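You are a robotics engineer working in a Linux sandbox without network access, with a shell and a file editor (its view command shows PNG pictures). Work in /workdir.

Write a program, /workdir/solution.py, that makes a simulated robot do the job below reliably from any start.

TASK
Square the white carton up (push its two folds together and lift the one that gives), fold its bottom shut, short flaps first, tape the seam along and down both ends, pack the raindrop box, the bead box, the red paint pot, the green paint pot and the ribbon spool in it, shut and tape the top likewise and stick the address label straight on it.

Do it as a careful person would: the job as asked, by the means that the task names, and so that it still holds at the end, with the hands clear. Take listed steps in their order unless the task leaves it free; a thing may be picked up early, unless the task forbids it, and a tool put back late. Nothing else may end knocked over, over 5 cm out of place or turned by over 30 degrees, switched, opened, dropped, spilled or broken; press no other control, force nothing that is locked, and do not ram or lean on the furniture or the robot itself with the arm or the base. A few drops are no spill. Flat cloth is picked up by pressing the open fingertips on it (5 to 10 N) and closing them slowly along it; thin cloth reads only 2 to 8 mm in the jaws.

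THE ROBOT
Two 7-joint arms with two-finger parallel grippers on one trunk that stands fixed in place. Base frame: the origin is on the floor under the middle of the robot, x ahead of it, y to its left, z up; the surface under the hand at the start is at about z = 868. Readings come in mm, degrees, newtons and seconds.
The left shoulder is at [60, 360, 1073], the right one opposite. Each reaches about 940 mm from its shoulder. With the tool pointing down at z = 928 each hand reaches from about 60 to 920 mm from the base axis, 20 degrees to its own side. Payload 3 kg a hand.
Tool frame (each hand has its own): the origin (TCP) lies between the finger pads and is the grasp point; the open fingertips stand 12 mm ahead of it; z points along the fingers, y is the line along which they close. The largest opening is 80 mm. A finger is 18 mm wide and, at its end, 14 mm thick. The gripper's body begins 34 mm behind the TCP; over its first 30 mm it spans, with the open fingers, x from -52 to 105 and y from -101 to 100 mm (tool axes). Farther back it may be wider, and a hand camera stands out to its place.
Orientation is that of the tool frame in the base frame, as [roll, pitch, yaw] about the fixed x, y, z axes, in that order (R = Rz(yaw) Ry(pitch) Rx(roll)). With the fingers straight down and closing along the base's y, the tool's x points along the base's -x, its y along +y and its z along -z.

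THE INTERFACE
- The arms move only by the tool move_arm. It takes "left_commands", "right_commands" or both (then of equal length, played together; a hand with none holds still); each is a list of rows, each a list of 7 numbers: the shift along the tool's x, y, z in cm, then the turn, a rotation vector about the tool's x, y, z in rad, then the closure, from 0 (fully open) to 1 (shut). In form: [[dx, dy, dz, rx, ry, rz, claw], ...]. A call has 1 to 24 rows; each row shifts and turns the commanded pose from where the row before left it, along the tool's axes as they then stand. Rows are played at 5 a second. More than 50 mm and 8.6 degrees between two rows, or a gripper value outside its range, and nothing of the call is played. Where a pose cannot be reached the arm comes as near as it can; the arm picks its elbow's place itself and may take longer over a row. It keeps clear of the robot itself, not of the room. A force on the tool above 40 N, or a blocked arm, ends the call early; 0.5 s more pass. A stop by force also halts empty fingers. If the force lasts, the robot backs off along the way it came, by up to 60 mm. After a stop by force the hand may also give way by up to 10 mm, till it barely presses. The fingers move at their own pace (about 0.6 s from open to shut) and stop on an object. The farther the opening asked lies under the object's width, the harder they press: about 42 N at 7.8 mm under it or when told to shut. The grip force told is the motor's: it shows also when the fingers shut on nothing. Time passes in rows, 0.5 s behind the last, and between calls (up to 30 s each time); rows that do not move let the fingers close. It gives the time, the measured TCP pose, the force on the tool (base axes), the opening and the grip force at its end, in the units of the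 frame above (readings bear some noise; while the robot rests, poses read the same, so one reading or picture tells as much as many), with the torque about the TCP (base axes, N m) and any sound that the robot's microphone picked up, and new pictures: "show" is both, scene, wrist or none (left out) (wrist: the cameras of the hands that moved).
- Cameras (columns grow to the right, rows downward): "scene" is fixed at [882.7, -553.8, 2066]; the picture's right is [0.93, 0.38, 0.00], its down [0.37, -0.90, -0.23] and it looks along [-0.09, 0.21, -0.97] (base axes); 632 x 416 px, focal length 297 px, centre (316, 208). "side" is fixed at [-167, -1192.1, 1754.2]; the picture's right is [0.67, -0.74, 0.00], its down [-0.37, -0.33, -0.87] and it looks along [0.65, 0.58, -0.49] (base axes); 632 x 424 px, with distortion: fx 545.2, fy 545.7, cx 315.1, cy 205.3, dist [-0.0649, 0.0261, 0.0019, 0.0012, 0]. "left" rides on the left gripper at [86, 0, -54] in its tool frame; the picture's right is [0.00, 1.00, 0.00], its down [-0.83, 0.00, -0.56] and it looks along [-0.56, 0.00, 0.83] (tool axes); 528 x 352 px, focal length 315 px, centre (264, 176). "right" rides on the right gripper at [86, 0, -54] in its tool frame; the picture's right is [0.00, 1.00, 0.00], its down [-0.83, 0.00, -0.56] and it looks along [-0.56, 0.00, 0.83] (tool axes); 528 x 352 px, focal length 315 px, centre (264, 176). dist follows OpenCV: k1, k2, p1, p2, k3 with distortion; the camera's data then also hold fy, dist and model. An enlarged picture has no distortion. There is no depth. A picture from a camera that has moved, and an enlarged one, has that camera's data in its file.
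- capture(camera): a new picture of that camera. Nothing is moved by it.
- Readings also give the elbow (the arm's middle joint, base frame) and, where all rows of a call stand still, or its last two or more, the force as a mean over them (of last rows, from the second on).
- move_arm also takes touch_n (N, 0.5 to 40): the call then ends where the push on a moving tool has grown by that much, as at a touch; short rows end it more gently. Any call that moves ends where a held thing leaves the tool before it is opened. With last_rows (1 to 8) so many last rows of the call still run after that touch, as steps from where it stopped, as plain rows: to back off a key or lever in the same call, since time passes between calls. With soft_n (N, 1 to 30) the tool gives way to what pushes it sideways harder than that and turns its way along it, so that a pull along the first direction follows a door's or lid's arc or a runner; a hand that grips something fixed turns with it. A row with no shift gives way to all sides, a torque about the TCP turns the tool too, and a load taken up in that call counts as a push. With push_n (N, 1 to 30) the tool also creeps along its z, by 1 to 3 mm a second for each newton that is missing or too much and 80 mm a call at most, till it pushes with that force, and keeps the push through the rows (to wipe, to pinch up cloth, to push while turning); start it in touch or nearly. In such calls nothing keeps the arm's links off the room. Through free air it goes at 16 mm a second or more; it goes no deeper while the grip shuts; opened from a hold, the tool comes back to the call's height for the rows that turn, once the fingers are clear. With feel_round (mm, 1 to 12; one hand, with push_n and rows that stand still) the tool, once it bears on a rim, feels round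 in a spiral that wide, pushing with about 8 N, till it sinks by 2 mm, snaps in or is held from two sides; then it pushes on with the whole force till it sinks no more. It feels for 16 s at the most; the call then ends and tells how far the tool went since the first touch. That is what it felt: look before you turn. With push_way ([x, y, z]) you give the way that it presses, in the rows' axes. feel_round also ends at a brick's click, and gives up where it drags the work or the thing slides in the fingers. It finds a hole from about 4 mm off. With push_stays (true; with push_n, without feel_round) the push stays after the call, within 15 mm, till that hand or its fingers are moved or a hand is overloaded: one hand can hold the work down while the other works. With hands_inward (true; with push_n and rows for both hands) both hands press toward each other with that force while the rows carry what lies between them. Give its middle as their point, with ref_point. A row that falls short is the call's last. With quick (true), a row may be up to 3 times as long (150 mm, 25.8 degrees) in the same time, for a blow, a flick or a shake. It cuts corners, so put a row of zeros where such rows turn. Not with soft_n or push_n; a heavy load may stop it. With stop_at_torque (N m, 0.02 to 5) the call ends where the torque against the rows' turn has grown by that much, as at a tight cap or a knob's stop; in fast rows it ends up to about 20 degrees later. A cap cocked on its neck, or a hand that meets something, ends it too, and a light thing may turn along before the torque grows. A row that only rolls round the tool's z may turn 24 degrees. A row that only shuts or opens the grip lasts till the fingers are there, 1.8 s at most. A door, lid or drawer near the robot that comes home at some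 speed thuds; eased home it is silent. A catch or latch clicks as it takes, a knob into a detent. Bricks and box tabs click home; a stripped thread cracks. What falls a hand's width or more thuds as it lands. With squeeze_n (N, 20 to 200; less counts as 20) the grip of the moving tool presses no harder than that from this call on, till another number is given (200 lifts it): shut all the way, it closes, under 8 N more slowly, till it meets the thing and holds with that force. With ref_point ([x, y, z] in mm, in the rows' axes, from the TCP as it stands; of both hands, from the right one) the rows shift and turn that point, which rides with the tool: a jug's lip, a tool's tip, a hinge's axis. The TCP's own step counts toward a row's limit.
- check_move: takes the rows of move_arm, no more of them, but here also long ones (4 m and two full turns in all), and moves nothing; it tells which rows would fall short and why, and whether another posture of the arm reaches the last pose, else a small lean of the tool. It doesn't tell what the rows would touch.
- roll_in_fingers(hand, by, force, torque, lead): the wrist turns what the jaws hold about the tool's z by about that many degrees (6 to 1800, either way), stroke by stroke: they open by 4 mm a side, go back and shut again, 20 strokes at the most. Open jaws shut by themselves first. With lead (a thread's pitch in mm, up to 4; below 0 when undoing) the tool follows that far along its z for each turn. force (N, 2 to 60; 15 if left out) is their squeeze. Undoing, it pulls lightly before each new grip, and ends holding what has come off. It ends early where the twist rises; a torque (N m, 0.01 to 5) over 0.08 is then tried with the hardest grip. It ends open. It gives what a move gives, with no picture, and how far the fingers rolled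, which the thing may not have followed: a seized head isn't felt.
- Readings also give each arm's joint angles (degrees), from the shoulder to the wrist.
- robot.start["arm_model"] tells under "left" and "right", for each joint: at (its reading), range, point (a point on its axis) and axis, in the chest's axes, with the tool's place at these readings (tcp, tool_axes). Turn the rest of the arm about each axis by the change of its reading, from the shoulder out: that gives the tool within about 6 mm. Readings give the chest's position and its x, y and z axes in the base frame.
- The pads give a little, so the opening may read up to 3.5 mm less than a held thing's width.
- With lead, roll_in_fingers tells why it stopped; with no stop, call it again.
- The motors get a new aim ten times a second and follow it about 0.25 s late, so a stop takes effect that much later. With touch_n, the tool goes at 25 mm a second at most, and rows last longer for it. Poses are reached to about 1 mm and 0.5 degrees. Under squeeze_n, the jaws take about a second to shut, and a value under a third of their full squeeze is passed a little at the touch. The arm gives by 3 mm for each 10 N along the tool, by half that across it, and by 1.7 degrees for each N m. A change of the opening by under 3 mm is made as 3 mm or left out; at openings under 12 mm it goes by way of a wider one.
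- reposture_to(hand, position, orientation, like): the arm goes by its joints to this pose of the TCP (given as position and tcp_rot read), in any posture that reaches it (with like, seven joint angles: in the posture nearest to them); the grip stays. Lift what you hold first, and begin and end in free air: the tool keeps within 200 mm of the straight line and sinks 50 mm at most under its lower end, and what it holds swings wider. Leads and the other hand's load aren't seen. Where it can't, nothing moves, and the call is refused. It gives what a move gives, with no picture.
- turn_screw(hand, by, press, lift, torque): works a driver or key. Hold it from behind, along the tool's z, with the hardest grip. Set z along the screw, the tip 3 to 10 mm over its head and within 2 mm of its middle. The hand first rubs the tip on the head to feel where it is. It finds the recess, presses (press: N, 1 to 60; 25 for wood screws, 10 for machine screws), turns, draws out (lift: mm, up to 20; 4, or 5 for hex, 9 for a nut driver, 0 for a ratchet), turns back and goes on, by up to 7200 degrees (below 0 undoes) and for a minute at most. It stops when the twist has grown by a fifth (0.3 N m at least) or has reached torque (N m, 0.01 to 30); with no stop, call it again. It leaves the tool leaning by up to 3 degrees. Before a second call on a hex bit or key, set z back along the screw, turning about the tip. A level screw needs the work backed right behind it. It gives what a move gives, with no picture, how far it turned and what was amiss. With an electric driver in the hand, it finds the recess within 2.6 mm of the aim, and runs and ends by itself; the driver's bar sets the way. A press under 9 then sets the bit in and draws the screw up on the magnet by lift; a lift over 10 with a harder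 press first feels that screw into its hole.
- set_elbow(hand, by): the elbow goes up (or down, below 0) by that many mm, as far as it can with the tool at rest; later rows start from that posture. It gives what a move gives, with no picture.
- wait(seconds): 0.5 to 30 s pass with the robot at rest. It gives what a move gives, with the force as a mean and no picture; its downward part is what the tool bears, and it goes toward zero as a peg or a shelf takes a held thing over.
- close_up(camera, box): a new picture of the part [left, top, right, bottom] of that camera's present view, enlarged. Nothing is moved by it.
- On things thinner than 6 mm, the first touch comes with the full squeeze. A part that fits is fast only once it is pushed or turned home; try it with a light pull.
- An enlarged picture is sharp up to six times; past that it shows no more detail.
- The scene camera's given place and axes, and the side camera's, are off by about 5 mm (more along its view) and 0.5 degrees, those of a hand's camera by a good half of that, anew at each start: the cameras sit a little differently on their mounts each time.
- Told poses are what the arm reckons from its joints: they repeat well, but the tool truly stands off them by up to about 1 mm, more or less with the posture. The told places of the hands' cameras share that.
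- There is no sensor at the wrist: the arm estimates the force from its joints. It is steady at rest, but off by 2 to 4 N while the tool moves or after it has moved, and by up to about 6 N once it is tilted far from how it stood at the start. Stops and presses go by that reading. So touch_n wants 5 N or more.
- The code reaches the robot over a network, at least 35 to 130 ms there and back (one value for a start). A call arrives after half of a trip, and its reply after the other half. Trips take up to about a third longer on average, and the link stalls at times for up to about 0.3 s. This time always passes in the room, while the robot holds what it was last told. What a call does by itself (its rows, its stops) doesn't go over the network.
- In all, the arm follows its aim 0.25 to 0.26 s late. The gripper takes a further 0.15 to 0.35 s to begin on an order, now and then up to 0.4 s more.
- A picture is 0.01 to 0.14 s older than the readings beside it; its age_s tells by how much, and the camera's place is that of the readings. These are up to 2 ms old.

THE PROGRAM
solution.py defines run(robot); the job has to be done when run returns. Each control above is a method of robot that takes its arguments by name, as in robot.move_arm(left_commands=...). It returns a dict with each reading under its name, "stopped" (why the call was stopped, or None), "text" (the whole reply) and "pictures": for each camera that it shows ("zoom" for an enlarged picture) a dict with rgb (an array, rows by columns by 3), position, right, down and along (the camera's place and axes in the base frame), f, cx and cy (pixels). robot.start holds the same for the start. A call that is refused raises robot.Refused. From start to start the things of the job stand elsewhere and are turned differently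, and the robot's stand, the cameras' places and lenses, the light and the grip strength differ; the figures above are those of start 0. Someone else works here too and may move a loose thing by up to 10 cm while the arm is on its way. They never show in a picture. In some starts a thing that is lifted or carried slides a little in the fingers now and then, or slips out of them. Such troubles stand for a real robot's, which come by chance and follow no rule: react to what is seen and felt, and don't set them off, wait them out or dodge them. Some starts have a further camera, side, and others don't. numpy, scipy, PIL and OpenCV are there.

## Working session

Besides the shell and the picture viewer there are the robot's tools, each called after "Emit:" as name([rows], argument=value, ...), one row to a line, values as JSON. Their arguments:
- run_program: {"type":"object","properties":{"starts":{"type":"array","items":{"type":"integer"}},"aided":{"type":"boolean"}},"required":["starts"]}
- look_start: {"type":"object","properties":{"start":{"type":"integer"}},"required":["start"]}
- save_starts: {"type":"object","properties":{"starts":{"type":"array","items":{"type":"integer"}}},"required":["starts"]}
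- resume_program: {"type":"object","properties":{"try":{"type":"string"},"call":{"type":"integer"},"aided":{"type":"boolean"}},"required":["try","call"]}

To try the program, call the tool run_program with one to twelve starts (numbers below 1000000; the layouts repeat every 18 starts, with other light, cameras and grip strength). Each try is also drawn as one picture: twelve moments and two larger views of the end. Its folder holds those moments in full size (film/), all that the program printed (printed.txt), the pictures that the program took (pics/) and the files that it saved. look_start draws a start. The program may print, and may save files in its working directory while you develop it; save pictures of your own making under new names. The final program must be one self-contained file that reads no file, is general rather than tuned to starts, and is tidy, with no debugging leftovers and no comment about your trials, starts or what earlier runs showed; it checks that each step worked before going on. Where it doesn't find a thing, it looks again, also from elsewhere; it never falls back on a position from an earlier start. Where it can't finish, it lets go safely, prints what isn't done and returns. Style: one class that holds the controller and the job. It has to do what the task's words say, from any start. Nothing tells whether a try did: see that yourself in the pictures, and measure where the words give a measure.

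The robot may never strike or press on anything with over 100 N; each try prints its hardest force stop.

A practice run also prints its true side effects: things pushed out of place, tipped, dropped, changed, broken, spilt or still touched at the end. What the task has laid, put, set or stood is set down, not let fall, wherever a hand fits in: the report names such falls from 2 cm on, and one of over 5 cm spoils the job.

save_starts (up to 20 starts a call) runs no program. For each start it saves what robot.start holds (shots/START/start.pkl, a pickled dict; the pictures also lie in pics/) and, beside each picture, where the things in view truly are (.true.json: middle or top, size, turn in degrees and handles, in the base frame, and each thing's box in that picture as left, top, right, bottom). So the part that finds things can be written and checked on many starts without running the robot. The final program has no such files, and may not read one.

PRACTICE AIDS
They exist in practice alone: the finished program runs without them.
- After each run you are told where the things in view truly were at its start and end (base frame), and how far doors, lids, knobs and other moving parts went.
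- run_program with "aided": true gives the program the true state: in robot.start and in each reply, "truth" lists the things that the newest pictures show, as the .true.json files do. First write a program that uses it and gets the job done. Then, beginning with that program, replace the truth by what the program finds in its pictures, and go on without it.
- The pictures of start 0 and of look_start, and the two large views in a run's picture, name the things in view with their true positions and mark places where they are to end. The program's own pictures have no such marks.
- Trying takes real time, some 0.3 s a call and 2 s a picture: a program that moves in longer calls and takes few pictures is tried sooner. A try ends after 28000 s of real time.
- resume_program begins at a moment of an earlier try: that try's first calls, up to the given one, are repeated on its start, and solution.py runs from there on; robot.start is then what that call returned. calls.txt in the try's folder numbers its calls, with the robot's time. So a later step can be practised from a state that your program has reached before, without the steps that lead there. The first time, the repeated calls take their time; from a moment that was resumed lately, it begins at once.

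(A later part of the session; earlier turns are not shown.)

```bash
cd /workdir; ls; ls dev; ls runs | tail -30
```

```text
__pycache__
dev
pics
runs
shots
solution.py
start0
summ.py
G
L
R
S
T
aid.bak
aid.py
b.py
bak
cap.py
chk.py
e1.py
e10.py
e11.py
e12.py
e13.py
e14.py
e15.py
e16.py
e17.py
e18.py
e19.py
e2.py
e20.py
e20h.py
e21.py
e22.py
e23.py
e24.py
e25.py
e3.py
e4.py
e5.py
e6.py
e7.py
e8.py
e9.py
final.py
g3.py
g4.py
g5.py
g6.py
g7.py
g8.py
g9.py
gs.py
gs2.py
gun.py
gunmeas.py
handview.py
head.py
job.py
job2.py
kin.py
lib.py
maps.py
mk.sh
o1.txt
o2.txt
off.py
ov.py
pv.py
see.py
sheet.py
st.py
stages.bak
stages.keep
stages.py
sub.py
t1.py
t2.py
v1.py
v10.py
v11.py
v12.py
v13.py
v2.py
v3.py
v4.py
v5.py
v6.py
v7.py
v8.py
v9.py
w1.py
w1b.py
w2.py
w3.py
w4.py
w5.py
w6.py
x.py
109_start5011
109_start5012
109_start5013
110_start5006
110_start5013
111_start5014
111_start5015
111_start5016
111_start5017
111_start5018
111_start5019
111_start5020
111_start5021
111_start6013
111_start6016
111_start6019
111_start6021
112_start5021
113_start5021
114_start5021
115_start7002
115_start7004
115_start7007
115_start7008
115_start7010
115_start7011
115_start7013
115_start7015
115_start7018
115_start7019
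```

```bash
cd /workdir/dev; cat job.py
```

```text
    # ---------------------------------------------------------------- planning

    def feeder_outline(self):
        return outline(*self.label, -60, 82, -61, 61)

    def thing_outline(self, name):
        width, length = self.size[name][:2]
        return outline(*self.things[name], -length / 2, length / 2, -width / 2, width / 2)

    def choose_places(self):
        """Where the carton is squared up, taped and packed, clear of the rest and in reach."""
        feeder = self.feeder_outline()
        roll = self.gun[0] + turn(Z, self.gun[1]) @ GUN_ROLL
        behind_gun = outline(vec(self.edge + 385, roll[1]), 0, 0, 200, -300, 150)

        def station(x, y):
            """Turned so that the right arm is neither folded up at one end nor stretched at the other."""
            return vec(x, y, BENCH), 10 + (580 - x) / 10 + (y + 190) / 25

        def room(place):
            middle, yaw = place
            body = outline(middle, yaw, *BODY)
            return min(body[:, 0].min() - self.edge + 10,
                       gap(body, feeder) - 20,
                       gap(outline(middle, yaw, 0, 200, -35, 35), feeder) - 10,
                       gap(outline(middle, yaw, 100, 260, -280, 0), behind_gun),
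                       body[:, 1].min() - roll[1] - 260,
                       spare("left", middle + turn(Z, yaw) @ vec(40, LONG_HINGE, 300)) - 10,
                       middle[0] - 520, 652 - middle[0], 25) - abs(middle[1] + 200) / 50

        self.station = max((station(x, y) for x in range(510, 670, 4) for y in range(-290, -60, 5)), key=room)
        y = self.station[0][1]

        def rightmost(x, z, least):
            """The farthest place to the right, from `least` on, that the left hand has in reach."""
            return next(y for y in np.arange(least, 300, 5) if spare("left", vec(x, y, BENCH + z)) > 15)

        x = max(self.edge + 112, 505)       # close to the robot, a full quarter turn would bring the arms together
        self.packing = vec(x, rightmost(x + 43, 245, y), BENCH), min(90 + (x - 600) / 8, 90)
        x = self.edge + 100
        self.squaring = vec(x, rightmost(x, 190, roll[1] + 142 - FLAT[2] + 135) - 135, BENCH), 0

    # ------------------------------------------------------------ small things

    def hand_room(self, p, yaw, opening, obstacles):
        """Room round a hand that points down with its TCP at p; obstacles: (outline, top)."""
        reach = opening / 2
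        parts = [((-9, 9, reach, reach + 15), -TIP), ((-9, 9, -reach - 15, -reach), -TIP),
                 ((-11, 11, -reach - 26, reach + 26), 14), ((-20, 20, -101, 101), 34),
                 ((20, 52, -17, 17), 43), ((-110, -20, -13, 13), 48), ((-56, 56, -56, 56), 105)]
        return min([gap(outline(p, yaw, *box), shape) for box, height in parts
                    for shape, top in obstacles if top + 3 > p[2] + height], default=99)

    def obstacles(self, but=None):
        found = [(outline(*self.label, *box), BENCH + LABEL_HEIGHT + 2) for box in (FEEDER, LABEL)]
        found.append((outline(vec(self.edge, self.left_end - 6), 0, 0, 500, 0, 400), BENCH + 250))
        found += [(self.thing_outline(name), BENCH + self.size[name][2])
                  for name in self.things if name != but]
        if self.carton is not None:
            found.append((outline(*self.carton, *BODY), BENCH + 200))
        return found

    def grasp(self, name, by, packing):
        """TCP, yaw and the thing's width between the jaws, with the hand turned `by` on it."""
        width, length, height, is_round = self.size[name]
        middle, lie = self.things[name]
        under, _, off_centre = PACKED[name][1:] if packing else (LOWEST, 0, 0)
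        p = middle - turn(Z, lie + by) @ X * (off_centre if self.size[name] == THINGS[name] else 0)
        p[2] = BENCH + max(height - 9, 24, LOWEST - under)      # any lower, a pad would jam in the spool
        return p, lie + by, width if is_round or by % 180 == 0 else length

    def choose_grasp(self, name, hands, packing):
        """The roomiest grasp: its room, the hand and its turn on the thing."""
        width, length, _, is_round = self.size[name]
        obstacles = self.obstacles(but=name)

        def rated(hand, by):
            p, yaw, span = self.grasp(name, by, packing)
            room = self.hand_room(p, yaw, span + 16, obstacles)
            return min(room, 14) + self.comfort(hand, p, yaw) - (0 if span == width else 5), room, hand, by

        turns = range(PACKED[name][2] if packing else 0, 360, 10 if is_round else 180 if packing or length > 70 else 90)
        return max(rated(hand, by) for hand in hands for by in turns)[1:]

    def comfort(self, hand, p, yaw):
        """Falls as a hand that points down nears the end of its reach or of its wrist's range."""
        return (min(spare(hand, p + 110 * Z) - 10, 0) / 2 + min(self.unwound(hand, p, yaw)[1] - 40, 0) / 3
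                - abs(wrap(yaw)) / 200 - norm(p - SHOULDER[hand]) / 200)

    def drag(self, hand, start, yaw, end, end_yaw, opening):
        """Slides a thing along the bench under the fingertips, which bear on its top at `start`."""
        lean = leaning(hand, start + 80 * Z, yaw)
        p = start - TIP * down(yaw) @ lean @ Z
        self.travel(hand, start, yaw, opening)
        self.move(mm=25, **{hand: [(p + 68 * Z, down(yaw) @ lean)]})
        if self.descend(hand, p + 8 * Z) and self.feel(hand, -Z, 8, 18, step=1):
            self.move(mm=10, deg=2, **{hand: [(self.aim[hand][0] + (end - start) * (1, 1, 0), down(end_yaw) @ lean)]})
        self.rise(hand, start[2] + 110)

    def drag_clear(self, name, hands, packing):
        """Slides a thing to where the hand has room and reach to grip it."""
        (middle, lie), obstacles = self.things[name], self.obstacles(but=name)
        if self.carton is None:
            obstacles.append((outline(*self.flat, *FLAT), BENCH + 10))

        def worth(step):
            gaps = []
            for part in (0.5, 1):
                self.things[name] = middle + part * step, lie
                gaps += [gap(self.thing_outline(name), shape) for shape, _ in obstacles]
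            return (min(self.choose_grasp(name, hands, packing)[0], 14) + 2 * min(*gaps, 10) - norm(step) / 50
                    + 10 * min(middle[0] + step[0] - self.edge - 45, 0)
                    + min(max(spare(hand, middle + step + 110 * Z) for hand in hands) - 10, 0) / 2)

        def ease(hand, yaw):
            return (min(self.hand_room(p + 4 * Z, yaw, 8, obstacles) for p in (top, top + step)) / 4
                    + min(spare(hand, top + 80 * Z, down(yaw) @ leaning(hand, top + 80 * Z, yaw) @ Z), 0)
                    + self.comfort(hand, top, yaw))

        step = max((turn(Z, way) @ X * far for way in range(0, 360, 30) for far in (30, 55, 80)), key=worth)
        self.things[name] = middle + step, lie
        top = middle + self.size[name][2] * Z
        _, hand, yaw = max((ease(hand, yaw), hand, yaw) for hand in hands for yaw in range(0, 360, 15))
        self.drag(hand, top, yaw, top + step, yaw, 8)

    def in_the_way(self, name, hands):
        """A neighbour that can be picked up and without which there is room to grip the thing for packing."""
        for other in [each for each in self.things if each != name]:
            place = self.things.pop(other)
            room = self.choose_grasp(name, hands, True)[0]
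            self.things[other] = place
            if min(room, self.choose_grasp(other, hands, False)[0]) > 4:
                return other
        return None

    def make_room(self, name, hand, hands, packing):
        """For a thing that the hand does not fit round: moves the carton, a neighbour or the thing itself."""
        place = self.carton
        if place is not None and gap(self.thing_outline(name), outline(*place, *BODY)) < 40:
            self.place_carton((place[0] - 55 * Y, place[1]), OPEN)
            self.set_aside(name, hands)
            self.place_carton(place, OPEN)
        elif neighbour := packing and self.in_the_way(name, hands):
            self.set_aside(neighbour, hands)
        else:
            self.drag_clear(name, (hand,), packing)

    def take(self, name, hands, packing=False):
        """Picks a thing up; tells the hand, the grasp and the thing's width in it."""
        for tries in range(10):
            room, hand, by = self.choose_grasp(name, hands, packing)
            self.park(*(other for other in HANDS if other != hand))
            p, yaw, span = self.grasp(name, by, packing)
            self.travel(hand, p, yaw, span + 16)
            close = self.hand_room(p + 80 * Z, yaw, span + 16, self.obstacles(but=name)) > 3
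            self.move(**{hand: [(p + 80 * Z if close else None,)] * 3})
            (middle, lie), size = self.things[name], self.size[name]
            found = self.see_thing(name, [self.view(hand)], around(middle, 120))
            if not found:
                self.find_thing(name, hand)
                continue
            self.things[name] = found[0], 0 if self.size[name][3] else lie + wrap(found[1] - lie, 180)
            if norm(found[0] - middle) > 15 or abs(self.things[name][1] - lie) > 15 or self.size[name] != size:
                continue
            if spare(hand, p + 60 * Z) < 0:
                self.drag_clear(name, hands, packing)
                continue
            if room < 3:
                self.make_room(name, hand, hands, packing)
                continue
            p, yaw, _ = self.grasp(name, by, packing)
            self.move(**{hand: [(p + 60 * Z, down(yaw))]})
            if self.descend(hand, p):
                self.jaws(hand, SHUT_ON_THING)
                self.rise(hand, p[2] + 15)
                if self.holds(hand, span) or name in self.fallen and self.carries(hand):
                    return hand, p, yaw, span
                self.move(mm=12, options={"touch_n": 6}, **{hand: [(p,)]})
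                self.jaws(hand, span + 16)
            if tries > 2:
                self.fallen.add(name)
        raise Stuck(f"could not pick up the {name}")

    def set_down(self, hand, p, above=14):
        """Lowers what the hand holds to p, or till it bears, and lets go."""
        if self.descend(hand, p + above * Z):
            self.feel(hand, -Z, 3, above + 1, step=2.5)
        self.jaws(hand, min(self.width(hand) + 12, 80))

    def zones(self):
        """The parts of the bench that the work on the carton takes up from now on."""
        zones = [outline(*self.station, -175, 230, -200, 175), outline(*self.packing, -140, 175, -160, 125)]
        if self.carton is None:
            zones += [outline(*self.flat, -160, 160, -330, 130), outline(*self.squaring, -170, 170, -340, 165),
                      outline(vec(self.edge + 120, self.station[0][1]), 0, -170, 170, -170, 170)]
        return zones

    def free_spot(self, name, hand, span):
        """Where, and with which yaw, a hand can leave a thing for the left one to pick up again."""
        obstacles, zones = self.obstacles(but=name), self.zones()
        length = sum(self.size[name][:2]) - span

        def worth(place):
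            p, yaw = vec(place[0], place[1], BENCH + 20), place[2]
            shape = outline(p, yaw, -length / 2, length / 2, -span / 2, span / 2)
            apart = min(gap(shape, other) for other, _ in obstacles)
            room = self.hand_room(p, yaw, span + 16, obstacles)
            lack = min(apart - 8, room - 5, self.unwound(hand, p, yaw)[1] - 15,
                       *(spare(each, p + 110 * Z) - 10 for each in (hand, "left")), 0)
            return (100 * lack + 10 * min(*(gap(shape, zone) - 10 for zone in zones), 0)
                    + min(apart, 42) + min(room, 14) + self.comfort(hand, p, yaw) - place[1] / 50)

        x, y, yaw = max(itertools.product(np.arange(45, 300, 15) + self.edge, np.arange(-60, self.left_end - 50, 15),
                                          (0, 90, 180, -90)), key=worth)
        return vec(x, y, BENCH), yaw

    def set_aside(self, name, hands):
        hand, p, _, span = self.take(name, hands)
        spot, yaw = self.free_spot(name, hand, span)
        self.travel(hand, spot, yaw)
        if self.carries(hand):
            self.set_down(hand, vec(spot[0], spot[1], p[2]))
        if self.aim[hand][0][2] > p[2] + 20:
            self.fallen.add(name)
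        self.things[name] = vec(*self.aim[hand][0][:2], BENCH), yaw + (0 if span == self.size[name][0] else 90)

    def clear_bench(self):
        """Moves the things that lie where the carton is to be worked on, or out of reach."""
        for name in sorted(self.things, key=lambda n: -self.things[n][0][1]):
            for _ in range(3):
                self.find_thing(name, "left" if self.things[name][0][1] > -150 else "right")
                if (min(gap(self.thing_outline(name), zone) for zone in self.zones()) > 0
                        and spare("left", self.things[name][0] + 135 * Z) > 5):
                    break
                self.set_aside(name, HANDS)
        self.park(*HANDS)

    # ------------------------------------------------------------- squaring up

    def slide_flat(self):
        """Slides the flat carton under the fingertips to where both hands reach its folds."""
        goal = self.squaring[0]
        for _ in range(5):
            self.find_flat()
            middle, yaw = self.flat
            if norm((middle - goal)[:2]) < 12 and abs(yaw) < 2.5:
                return
            spot = vec(0, -100, 16)
            self.drag("right", middle + turn(Z, yaw) @ spot, yaw, goal + spot, 0, 80)
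            self.flat = goal, 0
        raise Stuck("could not slide the flat carton into place")

    def square_up(self):
        """Pushes the folds together, lifts the right one, and takes the tube between the hands."""
        middle, yaw = self.flat
        M = turn(Z, yaw)

        def at(y, z, R=None, opening=None):
            return vec(middle[0], middle[1], BENCH) + M @ vec(0, y, z), None if R is None else M @ R, opening

        straddle = turn(X, 10) @ down()
        self.must(left=self.swing("left", at(FLAT[3] + 20, 130)[0], yaw - 90, 40))
        self.must(right=self.swing("right", at(FLAT[2] + 26, 130)[0], yaw, 80) + [(None,)] * 2)
        if not self.stayed(self.flat, self.flat_shape, "white", *HANDS):
            raise Stuck("the flat carton has moved")
        self.must(mm=20, left=[at(FLAT[3] + 20, 70)], right=[at(FLAT[2] + 26, 70, straddle)])
        if not (self.descend("left", at(FLAT[3] + 20, 15.5)[0]) and self.descend("right", at(FLAT[2] + 26, 23.2)[0])):
            raise Stuck("something is in the way at the flat carton's folds")
        if not self.squeeze(M @ Y, 24, 32):
            raise Stuck("the flat carton's folds were not felt")
        touch = {hand: (M.T @ (self.pose(hand)[0] - middle))[1] for hand in HANDS}
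        give = {hand: (M.T @ (self.aim[hand][0] - middle))[1] - touch[hand] for hand in HANDS}

        def lift(*angles):
            """From 64 degrees on the wall bears on the left hand's housing, which goes along."""
< truncated lines 276-417 >
...:
        (middle, yaw), splay = self.carton, -self.flaps[0]
        ways = {hand: [self.flap_grip(hand, splay, self.skew, 12)] for hand in HANDS}
        for k in np.linspace(0, 1, 10)[1:]:
            self.carton = middle + (place[0] - middle) * k ** 2, yaw + (place[1] - yaw) * k
            for hand in HANDS:
                ways[hand].append(self.flap_grip(hand, splay, self.skew * (1 - k), 12))
        self.must(mm=15, deg=4, **ways)
        if self.top == TOP_UPTURNED and self.flaps == OPEN:
            self.train_creases()
        self.must(mm=4, **{hand: [self.flap_grip(hand, splay, lift=-1)] for hand in HANDS})
        if self.flaps != flaps:
            self.must(deg=7, **{hand: [self.flap_grip(hand, angle, lift=-1) for angle in (13, 26, 40, 28, 17)]
                                for hand in HANDS})
            self.flaps = flaps

    def train_creases(self):
        """Folds the tube nearly flat the other way, after which it springs back to square."""
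        poses = [(splay, 0) for splay in (9, 18, 26)] + [(26, skew) for skew in range(16, 81, 16)]
        self.must(mm=15, deg=5, **{hand: [self.flap_grip(hand, *pose, 12) for pose in poses + poses[-2::-1] + [(0, 0)]]
                                   for hand in HANDS})

    # ----------------------------------------------------------------- folding

    def on_long_flap(self, hand, angle, x, radius=72, off=0, tilt=None):
        """Way point for shut fingers on the outside of that hand's long flap."""
        side = SIDE[hand]
        s, c = sincos(angle)
        R = turn(X, -side * (90 - (np.clip(angle, 10, 55) if tilt is None else tilt))) @ down()
        return self.at(x, side * (LONG_HINGE - radius * s + (4 + off) * c),
                       radius * c + (4 + off) * s, R, 0, back=TIP)

    def fold_short_flaps(self):
        """Bears on each short flap's edge, so that the carton stays, and leads it in; holds both."""
        R = turn(X, 20) @ down(-90)
        self.must(right=self.swing("right", self.at(-90, -90, 145), self.carton[1] - 90, 0))
        for end in (-1, 1)[len(OPEN) - len(self.flaps):]:
            def on_edge(angle, lift):
                """The hand leans back to reach the far flap while that is upright."""
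                s, c = sincos(angle)
                lean = turn(Y, min(angle - 45, 0) / 4 if end > 0 else 0)
                return self.at(end * (SHORT_HINGE + 4 - (FLAP + 2) * s), 0, FLAP * c + lift, lean @ R, 0, back=TIP)

            for first in (0, 14, 28):
                self.must(mm=25, right=[on_edge(first, 20)])
                self.true_up("right")
                self.must(right=[on_edge(first, 5)])
                free = self.force("right")[2]
                gone = self.feel("right", -Z, 5, 11, step=1)
                if gone:
                    break
            lift = 5 - (gone or 5)
            for angle in range(first + 5, 21, 5):
                self.must(right=[on_edge(angle, lift)])
                lift += float(np.clip((self.force("right")[2] - free - 6) / 4, -1, 1))
            self.press(right=[on_edge(angle, lift) for angle in (30, 45, 60, 75, 90, 103)])
            self.must(mm=20, right=[on_edge(angle, lift) for angle, lift in ((80, 0), (60, 0), (45, 5), (45, 50))])
            self.flaps = self.flaps[:-1]
        self.flaps = AJAR
        self.must(right=[self.at(0, 0, 115, R, 80, back=TIP)] * 3 + [self.at(0, 0, 80, R, back=TIP)])
        self.must(mm=8, right=[self.at(0, 0, 40, R, back=TIP), self.at(0, 0, 10, R, 56, back=TIP),
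                               self.at(0, 2, 0, turn(X, 28) @ down(-90), back=TIP)])

    def fold_long_flaps(self):
        """Folds the left long flap over the short ones while they are held, then the right."""
        def flap(hand, angles, **how):
            return [self.on_long_flap(hand, angle, -64 if hand == "left" else 20, **how) for angle in angles]

        start = flap("left", [-20], off=50)[0]
        self.must(left=[(start[0] + 130 * Z, start[1], 0), start] + flap("left", [-20], off=10))
        self.press(left=flap("left", (0, 15, 30, 45, 60)))
        if self.aim["right"][0][2] < self.at(0, 0, 60)[2]:
            R = turn(X, 28) @ down(-90)
            self.must(mm=15, right=[self.at(0, -30, 70, R), self.at(0, -50, 160, R, 0)])
        self.press(left=flap("left", (75, 90)))
        start = flap("right", [-20], off=50)[0]
        self.must(right=[self.at(0, -200, 170, turn(X, 28) @ down()), (start[0] + 60 * Z, start[1])]
                  + flap("right", [-20], off=10))
        self.press(right=flap("right", (0, 20, 40, 60, 75, 90), radius=60))
        self.robot.wait(seconds=12)     # creases take time to set; then both flaps spring back alike
        self.must(mm=10, left=flap("left", (75, 60)) + flap("left", [40], off=80),
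                  right=flap("right", (75, 60), radius=60) + flap("right", [40], off=80))

    def press(self, **ways):
        """Goes through way points one by one, as far as the other arm allows, and gives up where a flap resists."""
        (hand, way), = ways.items()
        before = self.force(hand)
        for point in way:
            self.move(mm=8, **{hand: [point]})
            if self.reply["stopped"] or norm(self.force(hand) - before) > 22:
                raise Stuck("a flap is jammed")

    def fold_shut(self):
        self.place_carton(self.station, SPLAYED)
        steps = self.fold_short_flaps, self.fold_long_flaps
        for _ in range(3):
            if not self.attempt(*steps):
                self.withdraw()
            left, right = self.find_carton()[:2]
            if min(left, right) > 30:
                return
            if left > 30:
                steps = (self.fold_long_flaps,)
        raise Stuck("could not fold the flaps in")

    # ------------------------------------------------------------------ taping

    def hold_flaps(self):
        """The left hand presses both long flaps flat at the seam's near end, leaning off the other arm's way."""
        R = turn(Z, -28) @ turn(Y, -30) @ down()
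        self.must(left=[(vec(640, 80, 1210),)])     # with the arm stretched first, its elbow stays outside
        self.must(left=[self.at(-80, 0, 130, R, 80, back=TIP)] * 3)
        self.true_up("left")
        self.press(left=[self.at(-80, 0, z, R, opening, back=TIP)
                         for z, opening in ((57, 80), (38, 62), (18, 51), (5, 49))])
        if not self.feel("left", -Z, 12, 18, step=1):
            raise Stuck("the flaps were not felt")

    def take_gun(self):
        """Grips the handle with one finger slid up against the roll, which keeps the gun from twisting."""
        for _ in range(4):
            self.find_gun()
            self.reposture("right", *self.aim["right"], ELBOW_OUT)
            middle, yaw = self.gun
            nose = turn(Z, yaw) @ X
            p = middle + turn(Z, yaw) @ GUN_GRIP - 10 * nose
            self.must(right=self.swing("right", p + 110 * Z, yaw, 52) + [(p + 60 * Z, turn(Z, yaw) @ GUN_HAND)] * 3)
            if (self.stayed(self.gun, self.gun_shape, "red", "right")
                    and self.move(mm=15, options={"touch_n": 10}, right=[(p,)])):
                self.jaws("right", GUN_HANDLE + 7)
                self.shift(mm=3, right=15 * nose)
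                self.jaws("right", 0)
                if self.holds("right", GUN_HANDLE):
                    self.seated, self.sag = self.handle_width(), 0
                    return
                self.jaws("right", 52)
            self.shift(right=120 * Z)
        raise Stuck("could not pick up the tape gun")

    def check_gun(self):
        """Notes how far it has sagged in the jaws, which brings its handle nearer to the camera."""
        self.sag = 34 * math.log(self.handle_width() / self.seated)
        if abs(self.sag) > 6:
            raise Stuck("the tape gun has slipped in the jaws")

    def gun_tipping(self, place):
        """Way from lying to nearly upright with the nose on the bench; level, it would sag in the jaws."""
        middle, yaw = place
        start, end = middle + turn(Z, yaw) @ GUN_GRIP, vec(self.edge + 20, self.station[0][1] - 300, 0)
        way = []
        for k in np.linspace(0, 1, 9):
            G = turn(Z, yaw + (-5 - yaw) * k) @ turn(Y, 45 * k) @ turn(X, 60 * k)
            p = start + (end - start) * k
            p[2] = BENCH + (G @ (GUN_GRIP - GUN_TOE))[2]
            way.append((p, G @ GUN_HAND))
        return way

    def roller_at(self, x, z, slope, y=0):
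        """Way point that puts the gun's roller there; at slope 90 its nose points down.

        Beside the carton the gun is turned to the right, or its handle would meet the forearm."""
        s, c = sincos(slope)
        nose, roll = vec(c, 0, -s), vec(s, 0, c)
        G = turn(Z, (self.carton[1] + 5) * y / 270) @ np.column_stack([nose, roll, np.cross(nose, roll)])
        return self.at(*(vec(x, y, z) + G @ (GUN_GRIP - GUN_ROLLER)), G @ turn(Y, -self.sag) @ GUN_HAND, 0)

    def roll_on_end(self, end, first, last, slope):
        """Feels for an end wall and rolls along it, anew till the tape is heard to take on the first half.

        The gun gives in the jaws, so keeping it on the wall takes a growing lead."""
        lead = float(np.interp(self.reply["right_grip_force"], (22, 42), (15, 10))) * (1 if end > 0 else 0.7)
        for _ in range(4):
            self.must(mm=10, right=[self.roller_at(end * (ON_END + 9), first, slope)])
            gone = self.feel("right", turn(Z, self.carton[1]) @ X * -end, 5, 18) or 18
            way = [self.roller_at(end * (ON_END + 9 - gone - k * lead), first + k * (last - first), slope)
                   for k in (0.55, 1)]
            self.heard = ""
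            self.must(mm=8, right=way[:1])
            if "rip" in self.heard:
                self.must(mm=8, right=way[1:])
                return
            self.must(mm=10, right=[self.roller_at(end * (ON_END + 9), (first + last) / 2, slope)])
        raise Stuck("the tape does not stick")

    def roll_on_top(self, stops, z, free):
        """Rolls along the seam with an even force; tells the roller's last height."""
        for x in stops:
            self.must(mm=10, right=[self.roller_at(x, z, 84)])
            z += 0.2 * float(np.clip(self.force("right")[2] - free[2] - ROLLING, -6, 6))
        return z

    def roll_over_edge(self, z):
        """Tips the gun back over the near edge, with the shoulder turned so that the handle passes it."""
        for x, slope in ((HALF_LONG, 84), (ON_END - 7, 62), (ON_END - 3, 40)):
            self.must(mm=10, deg=6, right=[self.roller_at(-x, z, slope)])
            shoulder, lean = self.joints("right")[:2]
            if shoulder < -20 and 2.5 < abs(lean) < 9:      # the upper arm is nearly upright, but not quite
                self.swivel("right", shoulder + 8)
        self.must(mm=10, deg=6, right=[self.roller_at(-ON_END - 8, 8, 30), self.roller_at(-ON_END - 9, -4, 27)])

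    def roll_tape(self):
        """Up the far end, along the seam, down the near end, and off."""
        far, near = ON_END, -ON_END
        self.must(mm=25, deg=5, right=self.gun_tipping(self.gun))
        for stop in ((-20, TOP_UPTURNED - 20 - self.top, 45, -270), (70, 30, 65, -150), (far + 10, 26, 72)):
            self.way_back.insert(0, self.roller_at(*stop))
            self.must(mm=25, deg=5, right=self.way_back[:1])
            self.check_gun()
        beside = self.way_back[1:]
        self.way_back.insert(0, self.roller_at(far + 10, 0, 78))
        self.must(mm=20, right=[self.way_back[0], self.roller_at(far + 10, -TAPE_END, 84),
                                self.roller_at(far + 9, -TAPE_END, 90)])
        free = self.force("right")
        self.roll_on_end(1, -TAPE_END, 0, 91)
        self.heard = ""
        self.must(mm=8, right=[self.roller_at(far, 2, 90), self.roller_at(far - 3, 20, 84)])
        self.way_back = [self.roller_at(40, 45, 80)] + beside
        self.check_gun()
        self.must(mm=8, right=[self.roller_at(HALF_LONG - 11, 20, 84)])
        gone = self.feel("right", -Z, ROLLING - 2, 16, step=1)
        if gone is None:
            raise Stuck("the tape gun did not meet the carton's top")
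        z = self.roll_on_top((HALF_LONG - 16, 85, 55, 20, -20), 20 - gone, free)
        self.shift(left=15 * Z, right=2 * Z)       # pressed at rest, the gun would creep round in the jaws
        self.must(left=[self.at(-90, 100, 50, turn(Y, -30) @ down(), 0),
                        self.on_long_flap("left", 90, 0, 20, off=20, tilt=40),
                        self.on_long_flap("left", 90, 0, 20, off=4, tilt=40)])
        self.feel("left", -Z, 18, 14)
        z = self.roll_on_top((-24, -55, -85, -HALF_LONG + 10), z, free)
        self.way_back = [self.roller_at(near - 105, -TAPE_END + 15, 78), self.roller_at(-200, -20, 70, y=-150),
                         self.roller_at(-90, -20, 45, y=-270)]
        self.roll_over_edge(z + 6)
        whole = "snap" not in self.heard
        self.roll_on_end(-1, -16, -TAPE_END, 27)
        self.must(mm=6, deg=4, right=[self.roller_at(near - 4, -TAPE_END, 30), self.roller_at(near - 5, -TAPE_END, 50)])
        self.must(mm=20, right=self.way_back[:1])
        if not whole:
            raise Stuck("the tape parted")

    def lay_gun(self, way):
        """Takes the gun along the way, as far as it stays in the jaws, and lets go where it bears."""
        for point in way:
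            if self.holds("right", GUN_HANDLE):
                self.move(mm=25, deg=5, options={"touch_n": 14} if point is way[-1] else None, right=[point])
        self.way_back = []
        self.move(right=[(None, None, 52)] * 4 + [(self.aim["right"][0] + 120 * Z,)])

    def tidy_gun(self, home):
        """Slides the gun to its place, if it has come to lie elsewhere."""
        for _ in range(3):
            self.find_gun()
            if norm(self.gun[0] - home[0]) < 22 and abs(self.gun[1] - home[1]) < 12:
                break
            self.take_gun()
            self.lay_gun(self.gun_tipping(home)[:1])
        self.park("right")

    def tape(self):
        """Tapes the seam and puts the gun back; if the gun slips out, it is picked up where it fell."""
        home = None
        for _ in range(5):
            if not self.attempt(self.fetch_carton):
                self.withdraw()
                self.find_carton()
            self.find_gun()
            done = self.attempt(self.hold_flaps)
            if done:
                self.take_gun()
                home = home or self.gun
                done = self.attempt(self.roll_tape)
                self.lay_gun(self.way_back + self.gun_tipping(home)[::-1])
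            self.move(left=[(self.aim["left"][0] + 80 * Z,)])
            self.flaps = ()
            self.find_carton()
            if done and self.tape_shows():
                self.tidy_gun(home)
                return
            self.flaps = AJAR
            self.find_carton()
        raise Stuck("could not tape the seam")
```

```bash
cd /workdir/dev; sed -n 276,417p job.py
```

```text
            ways = {"left": [], "right": []}
            for angle in angles:
                s, c = sincos(angle)
                share = np.interp(angle, (10, 20, 50, 70), (1, 0.6, 0.3, 0.1))
                lean = np.interp(angle, (10, 55), (0, 10))
                along = 76 * (vec(*sincos(max(angle, 64))) - sincos(64))
                ways["left"].append(at(touch["left"] + share * give["left"] + lean * 0.3 - along[1],
                                       15.5 + lean * 0.4 + along[0], turn(X, -lean) @ down(-90)))
                ways["right"].append(at(touch["right"] + share * give["right"] + 200 * (1 - c),
                                        16 + 200 * s - min(angle / 20, 2)))
            self.must(mm=8, **ways)

        lift(5, 10)
        lift(20, 30, 40, 50)
        lift(60, 70)
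        lift(80, 86)
        if self.feel("right", -Z, 6, 14, step=1) is None:
            raise Stuck("the carton did not come up")
        wall = touch["right"] - 37 + 190
        far = wall + 2 * HALF_LONG
        self.must(mm=10, left=[at(far + 65, 40)])
        self.must(left=[at(far + 110, 190, down(-90)), at(far + 125, 190, down(), 62),
                        at(far + 50, PINCH, frame(-Y, -X))])
        self.must(mm=8, left=[at(far + TIP + 1, PINCH)])

        def swung(tilt, opening, z):
            """The right hand turns level while its outer finger keeps the wall up."""
            R = turn(X, tilt) @ down()
            corner = R @ vec(0, -opening / 2, TIP)
            return at(wall - 1 - corner[1] - max(tilt - 90, 0) / 4, z - corner[2], R, opening)

        self.must(mm=8, deg=5, right=[swung(*pose) for pose in (
            (25, 70, 191), (45, 45, 190), (70, 28, 190), (97, 28, 190), (97, 14, 188), (97, 0, 186),
            (97, 0, 186), (90, 0, 186), (90, 20, 167), (90, 40, 147), (90, 62, PINCH - 31), (90, 62, PINCH - 31))])
        if not self.squeeze(M @ Y, 7, 14):
            raise Stuck("the squared carton was not felt between the hands")

    def squeeze(self, across, newtons, limit):
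        """Brings the hands together till they press with that force."""
        def push():
            return (self.force("left") - self.force("right")) @ across / 2

        before, gone = push(), 0
        while gone < limit:
            missing = newtons - (push() - before)
            if missing <= 0:
                return True
            step = float(np.clip(missing * 0.16, 0.5, 2))
            self.shift(left=-across * step, right=across * step)
            gone += step
        return False

    def carry(self, middle, yaw, roll, tilt=0, mm=25):
        """Moves what is pinched between the hands; at roll 0 their cameras are on top."""
        half = self.pinch_half
        ways = {}
        for hand in HANDS:
            R = turn(Z, yaw) @ turn(Y, roll) @ frame(-SIDE[hand] * Y, Z) @ turn(Y, -tilt)
            tip = middle + turn(Z, yaw) @ Y * SIDE[hand] * (half + 9 * abs(sincos(tilt)[0]))
            ways[hand] = [(tip - TIP * R[:, 2], R)]
        self.must(mm=mm, deg=6, **ways)

    def pinch_middle(self):
        tips = [self.aim[hand][0] + TIP * self.aim[hand][1][:, 2] for hand in HANDS]
        return (tips[0] + tips[1]) / 2, norm(tips[0] - tips[1]) / 2

    def lower_pinched(self, across):
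        """Sets what is pinched down on the bench and draws the hands back."""
        before = self.force("left")[2] + self.force("right")[2]
        for _ in range(18):
            self.shift(left=-1.5 * Z, right=-1.5 * Z)
            if self.force("left")[2] + self.force("right")[2] - before > 5:
                break
        self.pinch_half = None
        self.shift(mm=3, left=9 * across, right=-9 * across)
        self.shift(left=50 * across + 30 * Z, right=-50 * across + 30 * Z)

    def stand_up(self):
        """Stands the tube on its top flaps, and bends it past square once so that it stays."""
        middle, self.pinch_half = self.pinch_middle()
        goal = vec(self.edge + 120, self.station[0][1], BENCH)
        held = goal + vec(PINCH - HALF_WIDE, 0, 146 + 9)
        self.carry(vec(middle[0], middle[1], held[2] + 110), self.flat[1], -90)
        self.carry(held + 110 * Z, 0, 0)
        self.carry(held, 0, 0)
        bends = [sincos(angle) for angle in (10, 20, 30, 40, 30, 20, 10, 0)]
        self.must(mm=15, **{hand: [(self.aim[hand][0] + SHORT_HINGE * vec((side - 1) * s, side * (c - 1), 0),)
                                   for s, c in bends] for hand, side in SIDE.items()})
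        self.lower_pinched(Y)
        self.carton, self.top = (goal, 90), TOP_UPTURNED

    def erect(self):
        for _ in range(3):
            self.clear_bench()
            self.slide_flat()
            if self.attempt(self.square_up):
                self.stand_up()
                return
            self.withdraw()
        raise Stuck("could not square the carton up")

    def flap_grip(self, hand, splay=0, skew=0, lift=0, back=0):
        """Way point for jaws round that hand's long flap, bent outward by `splay`."""
        side = SIDE[hand]
        (s, c), (ahead, aside) = sincos(splay), sincos(skew)
        return self.at(side * (55 - LONG_HINGE * ahead), side * (LONG_HINGE * aside + FLAP_GRIP * s),
                       FLAP_GRIP * c + lift, turn(X, -side * splay) @ down(-90 - 90 * side), back=back)

    def grip_flaps(self):
        """Takes both long flaps. The palms bear on their edges first, so that the carton stays."""
        splay, skew = -self.flaps[0], self.skew
        for hand in HANDS:
            above = self.flap_grip(hand, splay, skew, back=68)
            self.must(**{hand: self.swing(hand, above[0], self.carton[1] - 90 - 90 * SIDE[hand], 44) + [above]})
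            self.true_up(hand)
            self.must(mm=15, **{hand: [self.flap_grip(hand, splay, skew, back=4)]})
        if all(self.feel(hand, self.aim[hand][1][:, 2], 3, 10) for hand in HANDS):
            self.must(**{hand: [(None, None, 0)] * 5 for hand in HANDS})
        if not all(1.5 < self.width(hand) < 8 for hand in HANDS):
            raise Stuck("a long flap is not in the jaws")

    def place_carton(self, place, flaps):
        """Carries the open carton there by its long flaps, squares it, and bends them as asked."""
        for slack in (1, 1, 1, 1.5, 2, 2):
            self.find_carton()
            middle, yaw = self.carton
            if (norm(middle - place[0]) < 12 * slack and abs(yaw - place[1]) < 5 * slack and abs(self.skew) < 5
                    and self.flaps == flaps):
                return
            if not self.attempt(self.grip_flaps):
                self.withdraw()
                continue
            if not self.attempt(lambda: self.carry_by_flaps(place, flaps)):
                self.carton = vec(*self.pinch_middle()[0][:2], BENCH), self.heading("right")
                self.move(mm=4, options={"touch_n": 8}, **{hand: [(self.aim[hand][0] - 12 * Z,)] for hand in HANDS})
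            self.must(**{hand: [(None, None, 44)] * 4 for hand in HANDS})
            for hand in HANDS[::-1]:
                self.shift(**{hand: -75 * self.aim[hand][1][:, 2]})
                self.park(hand)
        raise Stuck("could not set the carton square in its place")

    def carry_by_flaps(self, place, flaps):
```

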